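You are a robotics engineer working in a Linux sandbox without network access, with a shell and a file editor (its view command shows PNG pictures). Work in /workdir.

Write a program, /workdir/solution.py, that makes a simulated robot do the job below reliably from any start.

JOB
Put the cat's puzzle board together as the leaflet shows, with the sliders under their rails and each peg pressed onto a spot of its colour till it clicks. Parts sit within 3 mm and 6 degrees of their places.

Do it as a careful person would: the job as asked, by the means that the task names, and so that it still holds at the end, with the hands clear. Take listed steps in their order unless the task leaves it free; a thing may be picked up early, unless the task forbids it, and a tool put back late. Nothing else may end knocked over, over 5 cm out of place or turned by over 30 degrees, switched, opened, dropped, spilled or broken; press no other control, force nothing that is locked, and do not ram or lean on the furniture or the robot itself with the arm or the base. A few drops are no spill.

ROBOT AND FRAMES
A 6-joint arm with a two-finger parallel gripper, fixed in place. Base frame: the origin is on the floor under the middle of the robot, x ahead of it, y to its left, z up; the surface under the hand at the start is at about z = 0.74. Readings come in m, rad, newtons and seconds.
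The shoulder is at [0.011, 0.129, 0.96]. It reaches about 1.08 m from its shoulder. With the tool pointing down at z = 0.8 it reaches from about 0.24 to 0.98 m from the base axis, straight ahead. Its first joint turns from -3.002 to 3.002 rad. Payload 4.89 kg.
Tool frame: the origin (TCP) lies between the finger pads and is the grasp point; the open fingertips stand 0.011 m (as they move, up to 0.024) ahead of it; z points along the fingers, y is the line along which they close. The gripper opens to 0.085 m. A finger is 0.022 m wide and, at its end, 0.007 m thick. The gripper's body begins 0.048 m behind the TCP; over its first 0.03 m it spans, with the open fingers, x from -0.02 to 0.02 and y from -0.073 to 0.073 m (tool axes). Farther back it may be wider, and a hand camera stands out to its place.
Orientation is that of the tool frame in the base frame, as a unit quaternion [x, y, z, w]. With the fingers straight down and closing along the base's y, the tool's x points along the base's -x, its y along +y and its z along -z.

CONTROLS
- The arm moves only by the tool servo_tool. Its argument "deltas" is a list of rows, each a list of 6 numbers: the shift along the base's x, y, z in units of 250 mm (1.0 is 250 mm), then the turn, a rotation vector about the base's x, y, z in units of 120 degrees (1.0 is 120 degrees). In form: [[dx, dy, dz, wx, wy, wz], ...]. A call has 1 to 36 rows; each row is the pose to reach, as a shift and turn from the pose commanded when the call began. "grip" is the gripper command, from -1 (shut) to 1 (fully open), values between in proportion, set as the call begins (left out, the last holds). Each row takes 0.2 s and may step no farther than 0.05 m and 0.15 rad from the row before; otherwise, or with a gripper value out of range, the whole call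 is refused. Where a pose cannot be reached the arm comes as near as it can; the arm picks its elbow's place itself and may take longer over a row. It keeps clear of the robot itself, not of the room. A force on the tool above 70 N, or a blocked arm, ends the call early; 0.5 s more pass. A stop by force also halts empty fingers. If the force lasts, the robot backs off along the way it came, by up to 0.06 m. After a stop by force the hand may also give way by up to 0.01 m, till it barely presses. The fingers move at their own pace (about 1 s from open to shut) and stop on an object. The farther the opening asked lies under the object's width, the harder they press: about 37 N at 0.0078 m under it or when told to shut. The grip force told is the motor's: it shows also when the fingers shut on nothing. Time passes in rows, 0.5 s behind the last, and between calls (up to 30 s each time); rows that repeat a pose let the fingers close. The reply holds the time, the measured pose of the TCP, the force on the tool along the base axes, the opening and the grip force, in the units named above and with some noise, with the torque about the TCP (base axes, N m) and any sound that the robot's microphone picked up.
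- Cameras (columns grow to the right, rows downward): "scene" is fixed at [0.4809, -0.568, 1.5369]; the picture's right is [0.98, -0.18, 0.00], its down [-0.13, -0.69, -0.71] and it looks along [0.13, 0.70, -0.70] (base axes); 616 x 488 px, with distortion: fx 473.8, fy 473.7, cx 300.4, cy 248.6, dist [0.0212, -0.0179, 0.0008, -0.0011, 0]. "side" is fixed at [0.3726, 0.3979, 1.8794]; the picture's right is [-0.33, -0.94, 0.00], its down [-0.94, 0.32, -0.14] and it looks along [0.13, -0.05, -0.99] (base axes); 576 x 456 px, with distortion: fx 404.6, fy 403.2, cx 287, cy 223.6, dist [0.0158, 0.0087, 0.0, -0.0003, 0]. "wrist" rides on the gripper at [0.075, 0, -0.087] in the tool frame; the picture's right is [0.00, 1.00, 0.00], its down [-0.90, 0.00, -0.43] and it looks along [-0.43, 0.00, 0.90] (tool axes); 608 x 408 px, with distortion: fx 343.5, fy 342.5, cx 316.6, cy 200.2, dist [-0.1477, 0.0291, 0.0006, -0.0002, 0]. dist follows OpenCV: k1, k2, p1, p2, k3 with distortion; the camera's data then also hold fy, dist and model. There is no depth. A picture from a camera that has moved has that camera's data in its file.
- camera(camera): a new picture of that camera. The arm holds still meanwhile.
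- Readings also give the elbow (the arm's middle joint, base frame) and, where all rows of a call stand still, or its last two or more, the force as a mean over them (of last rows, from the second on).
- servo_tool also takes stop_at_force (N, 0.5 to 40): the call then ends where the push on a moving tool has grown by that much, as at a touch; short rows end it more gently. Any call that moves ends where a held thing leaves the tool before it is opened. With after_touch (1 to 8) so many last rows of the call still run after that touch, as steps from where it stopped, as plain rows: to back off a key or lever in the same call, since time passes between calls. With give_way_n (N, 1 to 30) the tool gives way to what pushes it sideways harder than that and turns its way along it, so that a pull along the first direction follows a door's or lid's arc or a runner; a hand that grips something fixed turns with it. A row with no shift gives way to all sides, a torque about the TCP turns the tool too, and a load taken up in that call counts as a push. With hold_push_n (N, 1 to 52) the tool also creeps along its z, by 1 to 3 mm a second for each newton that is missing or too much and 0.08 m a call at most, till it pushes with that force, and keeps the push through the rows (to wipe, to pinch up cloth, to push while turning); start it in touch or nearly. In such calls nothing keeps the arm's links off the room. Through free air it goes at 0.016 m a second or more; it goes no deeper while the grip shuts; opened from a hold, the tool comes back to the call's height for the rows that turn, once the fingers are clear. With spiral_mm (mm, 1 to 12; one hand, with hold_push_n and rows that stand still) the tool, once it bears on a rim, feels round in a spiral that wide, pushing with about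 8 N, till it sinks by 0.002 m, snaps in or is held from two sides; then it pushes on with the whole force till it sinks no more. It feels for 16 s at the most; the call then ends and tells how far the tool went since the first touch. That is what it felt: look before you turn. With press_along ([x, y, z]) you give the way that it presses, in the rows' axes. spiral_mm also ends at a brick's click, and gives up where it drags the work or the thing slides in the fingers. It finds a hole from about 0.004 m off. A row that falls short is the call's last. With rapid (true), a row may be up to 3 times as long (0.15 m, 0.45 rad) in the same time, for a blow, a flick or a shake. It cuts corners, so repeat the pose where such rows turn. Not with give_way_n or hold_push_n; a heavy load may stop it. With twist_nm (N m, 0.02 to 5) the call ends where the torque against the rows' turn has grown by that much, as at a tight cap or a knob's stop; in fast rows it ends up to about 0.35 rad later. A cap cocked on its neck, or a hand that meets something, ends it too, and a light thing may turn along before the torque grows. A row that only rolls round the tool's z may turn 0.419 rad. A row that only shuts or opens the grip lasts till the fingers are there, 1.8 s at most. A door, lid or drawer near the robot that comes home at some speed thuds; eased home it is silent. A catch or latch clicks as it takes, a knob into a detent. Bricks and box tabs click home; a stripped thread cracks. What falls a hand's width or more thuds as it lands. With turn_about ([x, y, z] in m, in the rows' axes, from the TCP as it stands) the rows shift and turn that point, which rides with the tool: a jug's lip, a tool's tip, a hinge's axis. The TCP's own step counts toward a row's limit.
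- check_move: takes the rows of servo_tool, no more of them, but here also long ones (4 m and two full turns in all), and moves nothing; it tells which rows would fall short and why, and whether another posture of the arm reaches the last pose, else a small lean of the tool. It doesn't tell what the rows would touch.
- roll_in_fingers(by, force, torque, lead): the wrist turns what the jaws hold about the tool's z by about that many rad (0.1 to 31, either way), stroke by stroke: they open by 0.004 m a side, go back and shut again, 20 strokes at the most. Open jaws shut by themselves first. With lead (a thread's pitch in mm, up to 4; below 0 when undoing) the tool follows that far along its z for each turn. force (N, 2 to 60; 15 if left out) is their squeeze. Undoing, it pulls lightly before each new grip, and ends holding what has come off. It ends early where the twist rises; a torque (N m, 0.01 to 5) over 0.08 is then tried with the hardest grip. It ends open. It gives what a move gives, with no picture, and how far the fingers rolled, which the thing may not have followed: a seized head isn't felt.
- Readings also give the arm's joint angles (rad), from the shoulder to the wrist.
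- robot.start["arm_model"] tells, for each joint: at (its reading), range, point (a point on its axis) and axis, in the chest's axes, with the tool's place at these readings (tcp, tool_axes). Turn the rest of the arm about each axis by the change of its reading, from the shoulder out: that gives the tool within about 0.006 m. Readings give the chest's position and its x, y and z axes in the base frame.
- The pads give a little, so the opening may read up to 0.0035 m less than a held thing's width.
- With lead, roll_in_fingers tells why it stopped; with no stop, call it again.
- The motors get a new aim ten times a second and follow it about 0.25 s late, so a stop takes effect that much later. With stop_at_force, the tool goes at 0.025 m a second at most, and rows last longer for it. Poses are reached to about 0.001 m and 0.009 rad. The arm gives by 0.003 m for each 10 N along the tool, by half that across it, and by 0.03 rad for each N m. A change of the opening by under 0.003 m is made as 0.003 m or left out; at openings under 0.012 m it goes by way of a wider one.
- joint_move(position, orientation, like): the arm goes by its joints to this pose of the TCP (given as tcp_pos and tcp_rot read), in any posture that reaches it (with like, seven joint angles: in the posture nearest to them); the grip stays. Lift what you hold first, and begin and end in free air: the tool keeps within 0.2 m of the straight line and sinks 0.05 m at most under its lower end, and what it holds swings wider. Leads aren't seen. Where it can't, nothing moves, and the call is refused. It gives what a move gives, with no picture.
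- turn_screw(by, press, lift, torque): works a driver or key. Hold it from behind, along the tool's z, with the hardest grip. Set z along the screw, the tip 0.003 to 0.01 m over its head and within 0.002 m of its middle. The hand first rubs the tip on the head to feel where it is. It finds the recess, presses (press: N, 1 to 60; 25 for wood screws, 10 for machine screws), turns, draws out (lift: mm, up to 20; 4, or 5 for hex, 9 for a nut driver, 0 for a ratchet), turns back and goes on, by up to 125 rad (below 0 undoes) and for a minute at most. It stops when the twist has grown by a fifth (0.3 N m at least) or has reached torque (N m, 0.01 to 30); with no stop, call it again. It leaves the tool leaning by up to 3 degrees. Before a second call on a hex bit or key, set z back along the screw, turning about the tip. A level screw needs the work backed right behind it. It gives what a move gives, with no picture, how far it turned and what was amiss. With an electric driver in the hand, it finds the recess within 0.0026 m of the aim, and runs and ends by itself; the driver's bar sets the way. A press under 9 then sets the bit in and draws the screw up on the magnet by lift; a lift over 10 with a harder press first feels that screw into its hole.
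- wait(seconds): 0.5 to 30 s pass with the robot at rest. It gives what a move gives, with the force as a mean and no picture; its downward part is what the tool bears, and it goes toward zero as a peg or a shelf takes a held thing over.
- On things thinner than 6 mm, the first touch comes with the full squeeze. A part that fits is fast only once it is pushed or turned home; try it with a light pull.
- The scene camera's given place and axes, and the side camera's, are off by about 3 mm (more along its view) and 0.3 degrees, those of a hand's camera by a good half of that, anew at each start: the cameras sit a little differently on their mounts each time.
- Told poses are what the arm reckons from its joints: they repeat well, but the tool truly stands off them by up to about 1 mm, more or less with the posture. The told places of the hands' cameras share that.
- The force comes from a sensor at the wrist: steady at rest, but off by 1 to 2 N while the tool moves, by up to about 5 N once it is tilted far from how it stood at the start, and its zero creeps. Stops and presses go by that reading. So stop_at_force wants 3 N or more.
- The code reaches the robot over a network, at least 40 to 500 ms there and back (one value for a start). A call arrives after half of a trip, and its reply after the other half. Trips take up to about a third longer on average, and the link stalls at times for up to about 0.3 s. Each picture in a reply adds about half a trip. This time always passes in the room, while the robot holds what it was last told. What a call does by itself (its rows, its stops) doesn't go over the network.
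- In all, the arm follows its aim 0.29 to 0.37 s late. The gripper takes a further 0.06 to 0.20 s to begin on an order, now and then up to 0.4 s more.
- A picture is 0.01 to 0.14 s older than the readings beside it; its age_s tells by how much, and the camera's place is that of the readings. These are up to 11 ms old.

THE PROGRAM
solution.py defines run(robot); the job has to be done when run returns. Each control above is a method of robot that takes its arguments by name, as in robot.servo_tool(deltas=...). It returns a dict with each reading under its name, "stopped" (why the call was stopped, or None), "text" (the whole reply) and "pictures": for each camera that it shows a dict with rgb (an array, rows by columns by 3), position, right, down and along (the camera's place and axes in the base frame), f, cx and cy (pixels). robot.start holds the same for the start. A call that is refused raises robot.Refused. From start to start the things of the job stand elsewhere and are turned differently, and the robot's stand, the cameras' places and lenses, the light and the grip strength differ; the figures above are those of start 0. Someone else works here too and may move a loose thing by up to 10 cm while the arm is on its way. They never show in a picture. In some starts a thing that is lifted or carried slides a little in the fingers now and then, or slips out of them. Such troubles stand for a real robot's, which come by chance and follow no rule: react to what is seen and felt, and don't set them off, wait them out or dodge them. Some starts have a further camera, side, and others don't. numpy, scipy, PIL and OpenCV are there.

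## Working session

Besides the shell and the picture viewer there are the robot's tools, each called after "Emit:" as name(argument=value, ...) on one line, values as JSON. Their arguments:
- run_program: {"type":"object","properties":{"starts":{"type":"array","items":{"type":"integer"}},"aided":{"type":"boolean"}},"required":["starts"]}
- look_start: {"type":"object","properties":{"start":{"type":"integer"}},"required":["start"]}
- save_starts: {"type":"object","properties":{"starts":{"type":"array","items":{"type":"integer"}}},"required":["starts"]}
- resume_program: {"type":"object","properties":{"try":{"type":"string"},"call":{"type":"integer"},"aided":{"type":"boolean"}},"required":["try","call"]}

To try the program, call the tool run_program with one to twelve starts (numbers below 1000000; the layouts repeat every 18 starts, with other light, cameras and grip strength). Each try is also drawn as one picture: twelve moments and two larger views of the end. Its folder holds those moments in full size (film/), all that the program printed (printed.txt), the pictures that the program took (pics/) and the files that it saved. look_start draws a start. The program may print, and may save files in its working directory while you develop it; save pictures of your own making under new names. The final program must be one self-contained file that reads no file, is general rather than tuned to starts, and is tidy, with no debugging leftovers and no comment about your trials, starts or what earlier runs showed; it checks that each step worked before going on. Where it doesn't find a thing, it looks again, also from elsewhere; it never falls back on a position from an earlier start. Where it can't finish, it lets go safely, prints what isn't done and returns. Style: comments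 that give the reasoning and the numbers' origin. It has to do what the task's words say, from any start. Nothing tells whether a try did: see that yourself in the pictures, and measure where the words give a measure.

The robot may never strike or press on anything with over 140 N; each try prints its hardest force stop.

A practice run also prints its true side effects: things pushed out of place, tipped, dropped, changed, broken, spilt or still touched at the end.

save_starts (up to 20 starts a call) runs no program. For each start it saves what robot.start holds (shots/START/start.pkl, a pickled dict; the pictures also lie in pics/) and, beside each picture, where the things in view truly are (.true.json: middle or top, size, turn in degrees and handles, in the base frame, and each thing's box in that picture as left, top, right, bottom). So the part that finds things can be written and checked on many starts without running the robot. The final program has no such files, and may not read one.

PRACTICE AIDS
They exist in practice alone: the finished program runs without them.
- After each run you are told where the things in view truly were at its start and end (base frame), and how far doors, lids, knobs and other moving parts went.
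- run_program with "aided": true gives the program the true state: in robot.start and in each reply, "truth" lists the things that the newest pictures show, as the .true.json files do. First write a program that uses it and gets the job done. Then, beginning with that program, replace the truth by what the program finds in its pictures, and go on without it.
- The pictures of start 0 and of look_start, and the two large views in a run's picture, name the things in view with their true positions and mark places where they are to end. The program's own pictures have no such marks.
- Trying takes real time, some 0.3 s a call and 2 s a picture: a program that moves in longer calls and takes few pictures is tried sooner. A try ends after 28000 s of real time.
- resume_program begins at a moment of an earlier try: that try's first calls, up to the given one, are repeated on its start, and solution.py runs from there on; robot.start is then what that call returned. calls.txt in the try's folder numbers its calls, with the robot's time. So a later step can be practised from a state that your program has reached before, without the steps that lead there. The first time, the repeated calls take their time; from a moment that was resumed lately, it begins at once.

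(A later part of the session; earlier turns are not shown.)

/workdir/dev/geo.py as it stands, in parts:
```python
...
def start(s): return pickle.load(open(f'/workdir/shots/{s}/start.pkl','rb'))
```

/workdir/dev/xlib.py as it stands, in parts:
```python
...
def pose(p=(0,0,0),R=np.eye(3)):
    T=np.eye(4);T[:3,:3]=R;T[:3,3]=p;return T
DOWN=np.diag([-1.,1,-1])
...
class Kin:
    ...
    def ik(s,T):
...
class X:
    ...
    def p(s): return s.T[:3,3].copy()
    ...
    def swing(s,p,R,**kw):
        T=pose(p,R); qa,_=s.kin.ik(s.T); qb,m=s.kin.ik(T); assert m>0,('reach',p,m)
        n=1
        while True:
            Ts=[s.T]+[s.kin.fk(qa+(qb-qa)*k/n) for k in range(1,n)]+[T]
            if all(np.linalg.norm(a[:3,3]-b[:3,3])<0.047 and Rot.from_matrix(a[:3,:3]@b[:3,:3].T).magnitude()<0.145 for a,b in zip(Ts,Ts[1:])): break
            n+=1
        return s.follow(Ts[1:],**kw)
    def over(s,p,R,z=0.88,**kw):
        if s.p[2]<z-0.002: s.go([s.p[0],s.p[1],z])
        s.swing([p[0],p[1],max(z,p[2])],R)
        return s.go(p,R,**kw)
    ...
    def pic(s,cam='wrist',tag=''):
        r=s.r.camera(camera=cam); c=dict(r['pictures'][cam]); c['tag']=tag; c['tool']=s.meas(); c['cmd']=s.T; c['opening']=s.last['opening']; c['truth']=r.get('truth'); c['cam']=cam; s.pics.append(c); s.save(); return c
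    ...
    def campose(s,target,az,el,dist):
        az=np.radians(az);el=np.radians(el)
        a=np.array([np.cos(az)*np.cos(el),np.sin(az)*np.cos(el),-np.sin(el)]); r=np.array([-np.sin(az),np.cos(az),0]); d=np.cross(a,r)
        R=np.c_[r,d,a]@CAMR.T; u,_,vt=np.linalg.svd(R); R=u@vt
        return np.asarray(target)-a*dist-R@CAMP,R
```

Emit:
run_program(starts=[0], aided=true)

```text
start 0: the program ran to its end; ended at 228 s after 142 calls; force stops 0; side effects: none; picture: runs/005_start0/film.png
truly, at the start (base frame, m): puzzle board middle [0.756, 0.275, 0.758], turned 95.0 degrees; red slider middle [0.635, -0.235, 0.753], turned 100.0 degrees; yellow slider middle [0.592, -0.073, 0.753], turned -174.0 degrees; blue slider middle [0.534, 0.01, 0.753], turned 111.0 degrees; stop pin middle [0.561, 0.211, 0.761], turned -42.0 degrees; notched upright middle [0.777, 0.518, 0.782], turned 13.0 degrees; notched upright middle [0.833, 0.574, 0.782], turned -147.0 degrees; notched upright middle [0.681, 0.526, 0.782], turned -60.0 degrees; green treat drum middle [0.6, 0.543, 0.759], turned -66.0 degrees; purple treat drum middle [0.668, 0.645, 0.759], turned -11.0 degrees; treat cup middle [0.589, 0.363, 0.758], turned -66.0 degrees; cup cover middle [0.681, -0.024, 0.755], turned -8.0 degrees; treat cup middle [0.511, 0.659, 0.758], turned -171.0 degrees; cup cover middle [0.556, 0.115, 0.755], turned -109.0 degrees; tall orange peg middle [0.824, 0.049, 0.75], turned -28.0 degrees; short teal peg middle [0.777, -0.183, 0.75], turned -145.0 degrees
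truly, at the end (base frame, m): puzzle board middle [0.756, 0.275, 0.758], turned 95.0 degrees; red slider middle [0.635, -0.235, 0.753], turned 100.0 degrees; yellow slider middle [0.592, -0.073, 0.753], turned -174.0 degrees; blue slider middle [0.534, 0.01, 0.753], turned 111.0 degrees; stop pin middle [0.561, 0.211, 0.761], turned -42.0 degrees; notched upright middle [0.777, 0.518, 0.782], turned 13.0 degrees; notched upright middle [0.833, 0.574, 0.782], turned -147.0 degrees; notched upright middle [0.681, 0.526, 0.782], turned -60.0 degrees; green treat drum middle [0.6, 0.543, 0.759], turned -66.0 degrees; purple treat drum middle [0.668, 0.645, 0.759], turned -11.0 degrees; treat cup middle [0.589, 0.363, 0.758], turned -66.0 degrees; cup cover middle [0.681, -0.024, 0.755], turned -8.0 degrees; treat cup middle [0.511, 0.659, 0.758], turned -171.0 degrees; cup cover middle [0.556, 0.115, 0.755], turned -109.0 degrees; tall orange peg middle [0.824, 0.049, 0.75], turned -28.0 degrees; short teal peg middle [0.777, -0.183, 0.75], turned -145.0 degrees
9, 0.7638] [-0.3, -1.0, -0.9]
[ 0.0006 -0.0004  0.0005]
229.71773767471313
upright [-0.0001  0.0001 -0.0002] [-0.0006 -0.0009  0.0042] [ 0.0745  0.0003 -0.087 ]
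upright [-0.0004 -0.0002  0.    ] [-0.      0.0035 -0.0017] [ 0.0751  0.0001 -0.0869]
upright [ 0.0001  0.0003 -0.0004] [ 0.0007 -0.0002 -0.0018] [ 0.0747 -0.0004 -0.0869]
drum [ 0.0002 -0.      0.0003] [ 0.001  -0.0012  0.    ] [ 0.0747  0.0001 -0.0867]
drum [-0.0001  0.0004  0.0001] [-0.0036  0.0045  0.0014] [ 0.0748  0.0002 -0.0871]
drum [-0.0001  0.0001 -0.0006] [-0.0011  0.0006  0.0034] [ 0.0751 -0.0005 -0.0867]
cup [-0.0004  0.0003  0.    ] [-0.0039  0.0004  0.0009] [ 0.0747 -0.0002 -0.0869]
cup [-0.0003  0.0003 -0.0003] [-0.0015  0.0043 -0.0024] [ 0.0752 -0.0003 -0.0867]
teal [ 0.0001 -0.0002 -0.0002] [-0.0015  0.0024  0.0024] [ 0.0747 -0.0002 -0.0872]
teal [-0.0003 -0.0002 -0.0004] [ 0.0004  0.0043 -0.002 ] [ 0.0746 -0.0002 -0.0871]
teal [-0.0001  0.0004 -0.0004] [0.001  0.0004 0.0007] [ 0.075   0.0006 -0.087 ]
teal [-0.0004  0.0003 -0.0003] [-0.004  -0.0015 -0.0041] [ 0.0752 -0.0004 -0.0869]
pin [ 0.      0.0001 -0.0001] [0.0024 0.0004 0.0015] [ 0.0746 -0.0002 -0.0872]
pin [-0.0008  0.0008 -0.0001] [-0.0039 -0.     -0.0008] [ 0.0747 -0.0002 -0.0867]
cover [-0.0001  0.      0.0004] [-0.0004  0.0043 -0.002 ] [ 0.0747  0.0001 -0.0871]
cover [-0.0003  0.0004 -0.0002] [-0.0004  0.0023  0.002 ] [ 0.0746 -0.0001 -0.087 ]
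slider [-0.0007  0.0003 -0.0001] [ 0.0009  0.0029 -0.0004] [ 0.0743 -0.0002 -0.0872]
slider [-0.0005  0.0002 -0.0002] [-0.004  -0.0007 -0.0012] [ 0.0747 -0.0002 -0.0867]
slider [-0.0002  0.0002 -0.0002] [-0.0009  0.0022 -0.001 ] [ 0.0751  0.0003 -0.0868]
orange [-0.0003  0.0004  0.0002] [-0.0015  0.0043  0.0024] [ 0.0744 -0.0003 -0.0865]
orange [-0.0001  0.0003 -0.0002] [ 0.002  -0.      0.0004] [ 0.0747  0.0001 -0.0866]
orange [-0.0006  0.0007 -0.0005] [0.0023 0.0019 0.0004] [ 0.0751  0.0003 -0.0869]
orange [-0.     -0.0001 -0.    ] [-0.0013 -0.0023 -0.0013] [ 0.0751 -0.0002 -0.0872]
board [-0.0005 -0.0001  0.0001] [0.0015 0.0012 0.0029] [ 0.0751  0.0005 -0.0868]
board [-0.0003  0.0004 -0.0003] [-0.0012  0.0022  0.0035] [ 0.0749 -0.0001 -0.0868]
board [-0.0001  0.0002 -0.    ] [ 0.0002 -0.0022 -0.0011] [ 0.0744 -0.0002 -0.0869]
fingers [-0.0003  0.0004 -0.0001] [0.0044 0.0036 0.0024] [ 0.0747 -0.0002 -0.0868]
fingers [-0.0001  0.0003 -0.0002] [ 0.0031  0.0026 -0.0051] [ 0.075  -0.0005 -0.0868]
fingers [-0.0001  0.0003 -0.0002] [ 0.0031  0.0026 -0.0051] [ 0.075  -0.0005 -0.0868]
```

```bash
cd /workdir; cat runs/005_start0/printed.txt | head -70
```

```text
skip board -85 30
small [0.6004 0.     0.9   ] [ 0.      0.0005 -0.0004] 173.5
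small [0.6008 0.     0.9   ] [-0.0004  0.0005 -0.0003] 174.7
small [0.6012 0.     0.9   ] [-0.0008  0.0005 -0.0003] 175.8
small [0.6016 0.     0.9   ] [-0.0002  0.0003 -0.0001] 177.0
small [0.602 0.    0.9  ] [-0.0005  0.0002 -0.0001] 178.2
small [0.6024 0.     0.9   ] [ 0.0003  0.     -0.0002] 179.3
small [0.6028 0.     0.9   ] [-0.0002  0.     -0.0002] 180.5
small [0.6032 0.     0.9   ] [-0.0006  0.     -0.0002] 181.6
hold [-0.0006  0.     -0.0002]
hold [-0.0006  0.     -0.0002]
[ 0.536  -0.2727  1.1293]
STOP stopped in row 13: the force on the tool changed by as much as was asked; the commanded pose now lies on the row's line, as far along as the tool got
0.085 [0.5001, -0.1502, 0.751] [-0.8, -0.8, 0.5] 0.0852
[0.5002, -0.1502, 0.751] [-0.7, -0.5, 0.0]
[ 0.0003 -0.0003  0.0002]
STOP stopped in row 8: the force on the tool changed by as much as was asked; the commanded pose now lies on the row's line, as far along as the tool got
0.05 [0.5001, -0.1498, 0.7609] [0.1, -0.7, -0.1] 0.0504
[0.5001, -0.1498, 0.7609] [0.4, -0.5, -0.2]
[ 0.0004 -0.0001  0.0004]
time: 225.2
tcp_pos: [0.5, -0.1499, 0.7638]
tcp_rot: [0.002, 1.0, -0.002, -0.002]
ft_force: [-0.3, -1.1, -0.6]
wrist_torque: [0.14, -0.05, 0.01]
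opening: 0.0
finger_force: 26.2
joint angles: [-0.618, 0.393, 0.0, 2.262, 2.653, 1.576, -0.614]
elbow: [0.1969, -0.0889, 1.3529]
joints allow a turn about the tool's z of: [3.665, -2.443]
chest position: [-0.0001, -0.0001, 0.96]
chest axes: [[1.0, 0.0, 0.0], [0.0, 1.0, 0.0], [0.0, 0.0, 1.0]]
stopped in row 7: the force on the tool changed by as much as was asked; the commanded pose now lies on the row's line, as far along as the tool got
STOP stopped in row 7: the force on the tool changed by as much as was asked; the commanded pose now lies on the row's line, as far along as the tool got
0.0 [0.5, -0.1499, 0.7638] [-0.3, -1.1, -0.6] 0.0
[0.5, -0.1499, 0.7638] [-0.3, -1.0, -0.9]
[ 0.0006 -0.0004  0.0005]
229.71773767471313
upright [-0.0001  0.0001 -0.0002] [-0.0006 -0.0009  0.0042] [ 0.0745  0.0003 -0.087 ]
upright [-0.0004 -0.0002  0.    ] [-0.      0.0035 -0.0017] [ 0.0751  0.0001 -0.0869]
upright [ 0.0001  0.0003 -0.0004] [ 0.0007 -0.0002 -0.0018] [ 0.0747 -0.0004 -0.0869]
drum [ 0.0002 -0.      0.0003] [ 0.001  -0.0012  0.    ] [ 0.0747  0.0001 -0.0867]
drum [-0.0001  0.0004  0.0001] [-0.0036  0.0045  0.0014] [ 0.0748  0.0002 -0.0871]
drum [-0.0001  0.0001 -0.0006] [-0.0011  0.0006  0.0034] [ 0.0751 -0.0005 -0.0867]
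cup [-0.0004  0.0003  0.    ] [-0.0039  0.0004  0.0009] [ 0.0747 -0.0002 -0.0869]
cup [-0.0003  0.0003 -0.0003] [-0.0015  0.0043 -0.0024] [ 0.0752 -0.0003 -0.0867]
teal [ 0.0001 -0.0002 -0.0002] [-0.0015  0.0024  0.0024] [ 0.0747 -0.0002 -0.0872]
teal [-0.0003 -0.0002 -0.0004] [ 0.0004  0.0043 -0.002 ] [ 0.0746 -0.0002 -0.0871]
teal [-0.0001  0.0004 -0.0004] [0.001  0.0004 0.0007] [ 0.075   0.0006 -0.087 ]
teal [-0.0004  0.0003 -0.0003] [-0.004  -0.0015 -0.0041] [ 0.0752 -0.0004 -0.0869]
pin [ 0.      0.0001 -0.0001] [0.0024 0.0004 0.0015] [ 0.0746 -0.0002 -0.0872]
pin [-0.0008  0.0008 -0.0001] [-0.0039 -0.     -0.0008] [ 0.0747 -0.0002 -0.0867]
cover [-0.0001  0.      0.0004] [-0.0004  0.0043 -0.002 ] [ 0.0747  0.0001 -0.0871]
cover [-0.0003  0.0004 -0.0002] [-0.0004  0.0023  0.002 ] [ 0.0746 -0.0001 -0.087 ]
slider [-0.0007  0.0003 -0.0001] [ 0.0009  0.0029 -0.0004] [ 0.0743 -0.0002 -0.0872]
slider [-0.0005  0.0002 -0.0002] [-0.004  -0.0007 -0.0012] [ 0.0747 -0.0002 -0.0867]
slider [-0.0002  0.0002 -0.0002] [-0.0009  0.0022 -0.001 ] [ 0.0751  0.0003 -0.0868]
orange [-0.0003  0.0004  0.0002] [-0.0015  0.0043  0.0024] [ 0.0744 -0.0003 -0.0865]
orange [-0.0001  0.0003 -0.0002] [ 0.002  -0.      0.0004] [ 0.0747  0.0001 -0.0866]
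orange [-0.0006  0.0007 -0.0005] [0.0023 0.0019 0.0004] [ 0.0751  0.0003 -0.0869]
orange [-0.     -0.0001 -0.    ] [-0.0013 -0.0023 -0.0013] [ 0.0751 -0.0002 -0.0872]
board [-0.0005 -0.0001  0.0001] [0.0015 0.0012 0.0029] [ 0.0751  0.0005 -0.0868]
board [-0.0003  0.0004 -0.0003] [-0.0012  0.0022  0.0035] [ 0.0749 -0.0001 -0.0868]
board [-0.0001  0.0002 -0.    ] [ 0.0002 -0.0022 -0.0011] [ 0.0744 -0.0002 -0.0869]
fingers [-0.0003  0.0004 -0.0001] [0.0044 0.0036 0.0024] [ 0.0747 -0.0002 -0.0868]
fingers [-0.0001  0.0003 -0.0002] [ 0.0031  0.0026 -0.0051] [ 0.075  -0.0005 -0.0868]
fingers [-0.0001  0.0003 -0.0002] [ 0.0031  0.0026 -0.0051] [ 0.075  -0.0005 -0.0868]
```

```bash
cd /workdir/dev; cat >> geo.py <<'E'
def load(run):
    import glob
    return pickle.load(open(glob.glob(f'/workdir/runs/{run}*')[0]+'/pics.pkl','rb'))
def sheet(P,idx,n,name,crop=None,s=1,flip=False):
    ims=[]
    for i in idx:
        im=P[i]['rgb'][:,:,::-1].copy()
        if crop: im=im[crop[1]:crop[3],crop[0]:crop[2]]
        if flip: im=im[::-1,::-1]
        im=cv2.resize(im,None,fx=s,fy=s,interpolation=cv2.INTER_CUBIC); cv2.putText(im,str(i),(3,20),0,.7,(0,0,255),2); ims.append(im)
    while len(ims)%n: ims.append(ims[0]*0)
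    cv2.imwrite(name,np.vstack([np.hstack(ims[k:k+n]) for k in range(0,len(ims),n)]))
E
python3 -c "
from geo import *
P=load('005')
print([(i,c['tag']) for i,c in enumerate(P)])
sheet(P,range(23),6,'v/p.png',(227,110,407,290),1.75,True)
"
```

```text
[(0, 'upright'), (1, 'upright'), (2, 'upright'), (3, 'drum'), (4, 'drum'), (5, 'drum'), (6, 'cup'), (7, 'cup'), (8, 'teal'), (9, 'teal'), (10, 'teal'), (11, 'teal'), (12, 'pin'), (13, 'pin'), (14, 'cover'), (15, 'cover'), (16, 'slider'), (17, 'slider'), (18, 'slider'), (19, 'orange'), (20, 'orange'), (21, 'orange'), (22, 'orange'), (23, 'board'), (24, 'board'), (25, 'board'), (26, 'hand'), (27, 'fingers'), (28, 'hand'), (29, 'hand'), (30, 'fingers'), (31, 'hand'), (32, 'fingers')]
```

View /workdir/dev/v/p.png

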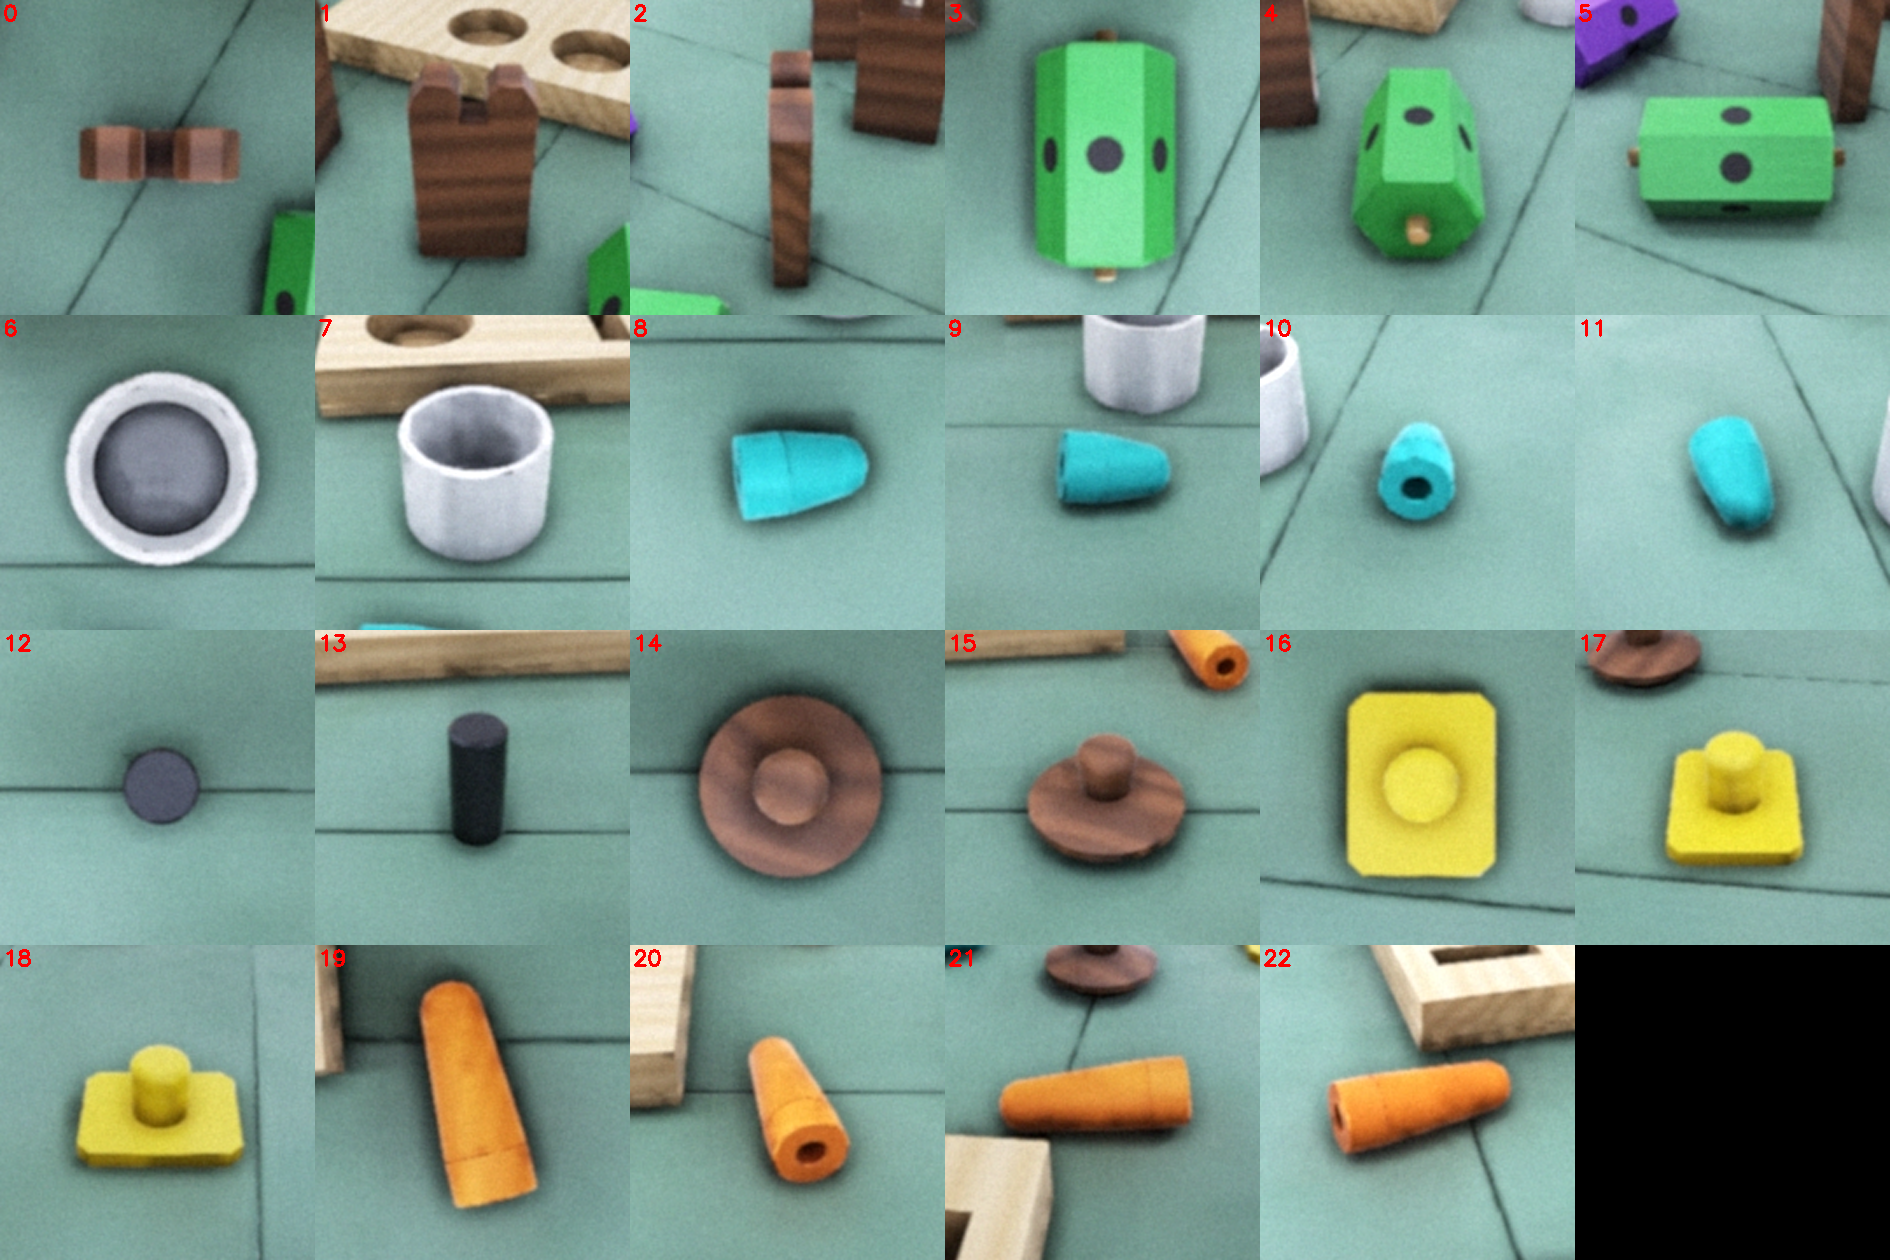

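```bash
cd /workdir/dev; python3 -c "
from geo import *
P=load('005')
a=[P[i]['rgb'][:,:,::-1] for i in (23,24,25,27,30,32)]
b=[P[i]['rgb'][:408,:608,::-1] for i in (26,28,31)]
cv2.imwrite('v/p.png',np.vstack([np.hstack(a[:3]),np.hstack(a[3:]),np.hstack(b)]))
"
```

```text
(no output)
```

View /workdir/dev/v/p.png

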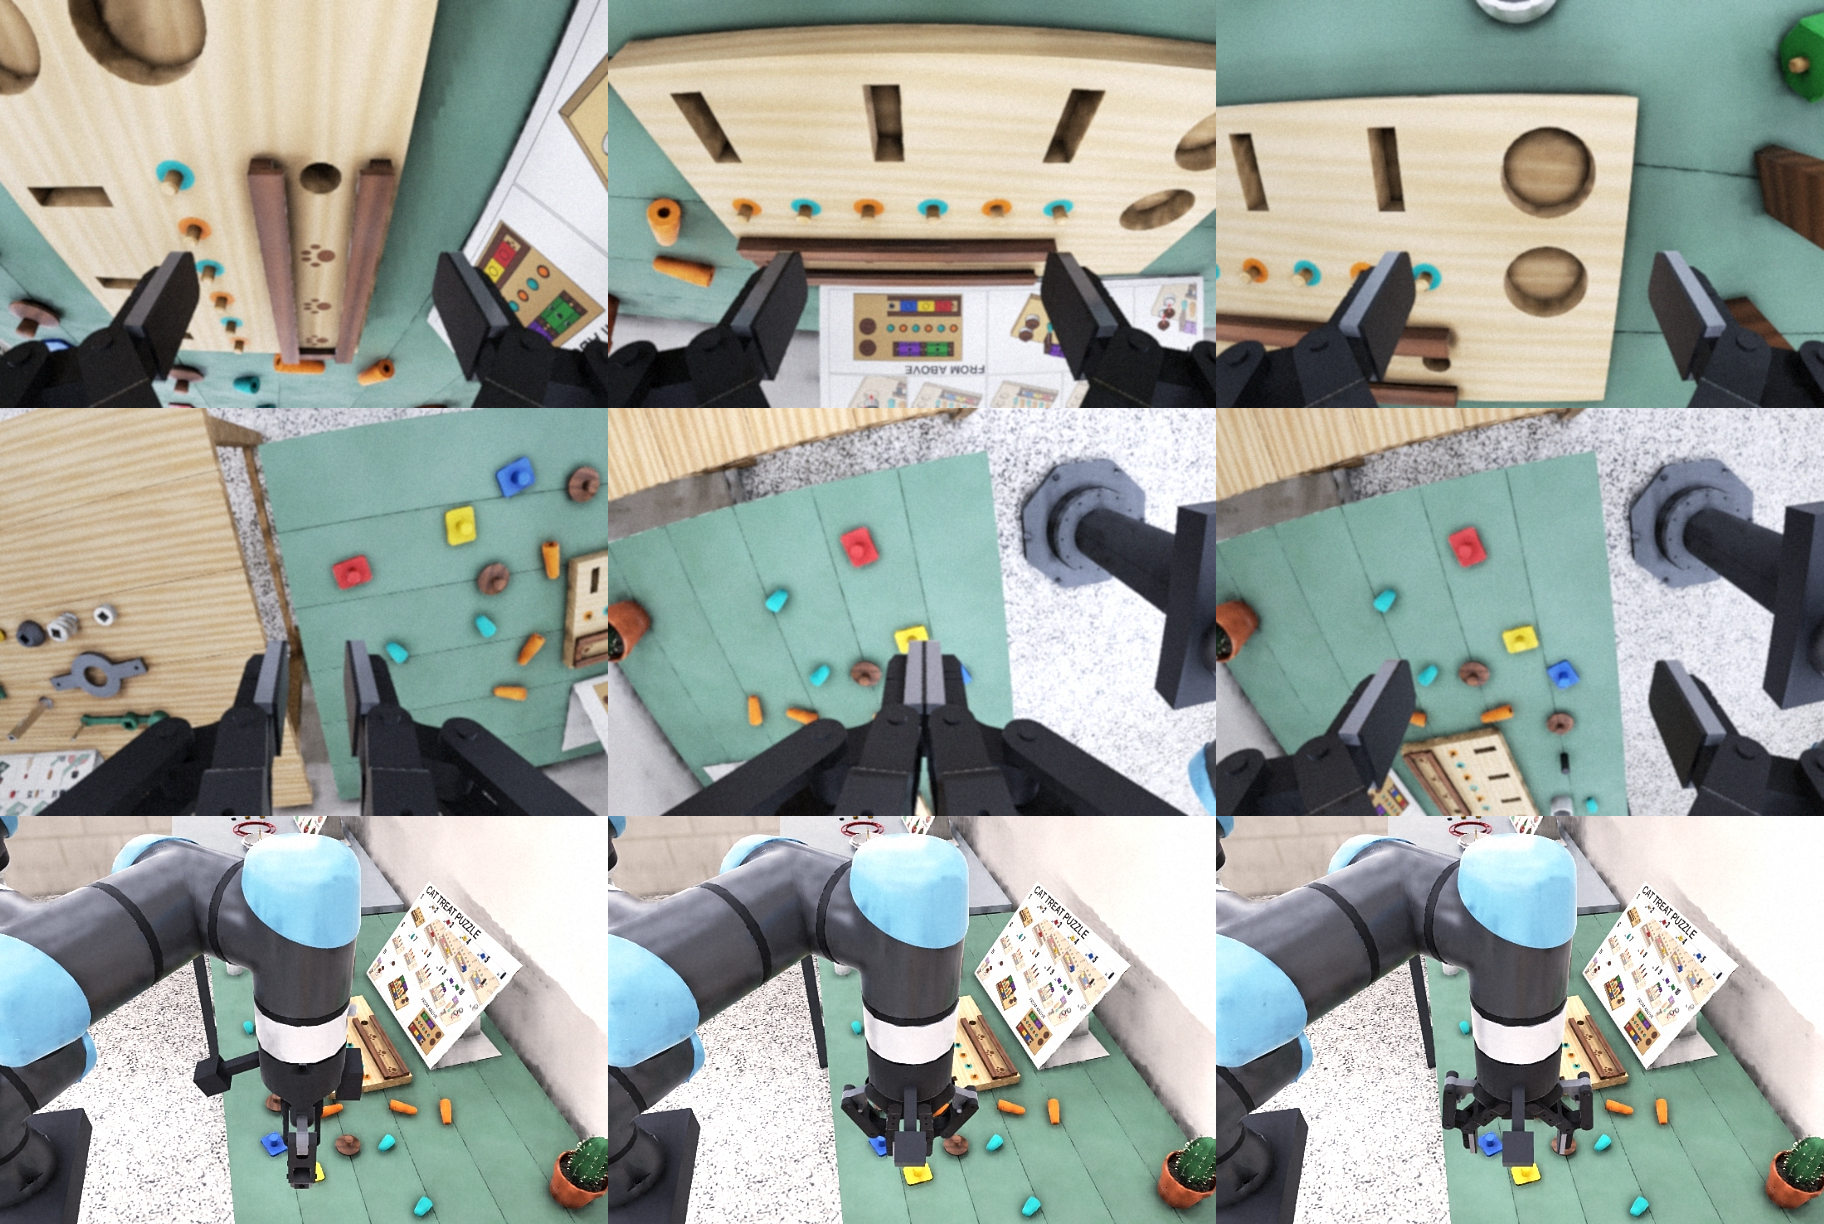

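```bash
cd /workdir; cat > dev/x4.py <<'E'
def run(robot):
    x=X(robot)
    b=np.array([t for t in robot.start['truth'] if t['name']=='puzzle board'][0]['centre'])
    for c in robot.start['pictures']:
        d=dict(robot.start['pictures'][c]); d['tag']='start'; d['cam']=c; d['truth']=robot.start['truth']; d['opening']=0.085; x.pics.append(d)
    order=[(-0.2,-0.33),(-0.2,0),(-0.2,0.33),(0.0,0.33),(0.0,0),(0.0,-0.33)]
    for dx,dy in order:
        p=np.array([b[0]+dx+0.03,b[1]+dy,1.08]); R=DOWN
        while x.kin.ik(pose(p,R))[1]<0.01: p[0]-=0.02
        x.swing(p,R,hold=1); x.pic(tag='survey')
    for az,el,d in [(0,68,0.30),(80,68,0.30),(-80,68,0.30)]:
        p,R=x.campose([b[0],b[1],0.76],az,el,d)
        if x.kin.ik(pose(p,R))[1]<0.002: continue
        x.swing(p,R,hold=1); x.pic(tag='board')
    for dy in (-0.3,0.3):
        p=np.array([b[0]-0.06,b[1]+dy,0.87]); R=DOWN
        while x.kin.ik(pose(p,R))[1]<0.01: p[0]-=0.02
        x.over(p,R,z=0.92,hold=1); x.pic(tag='near')
E
cat dev/xlib.py dev/x4.py > solution.py
```

```text
(no output)
```

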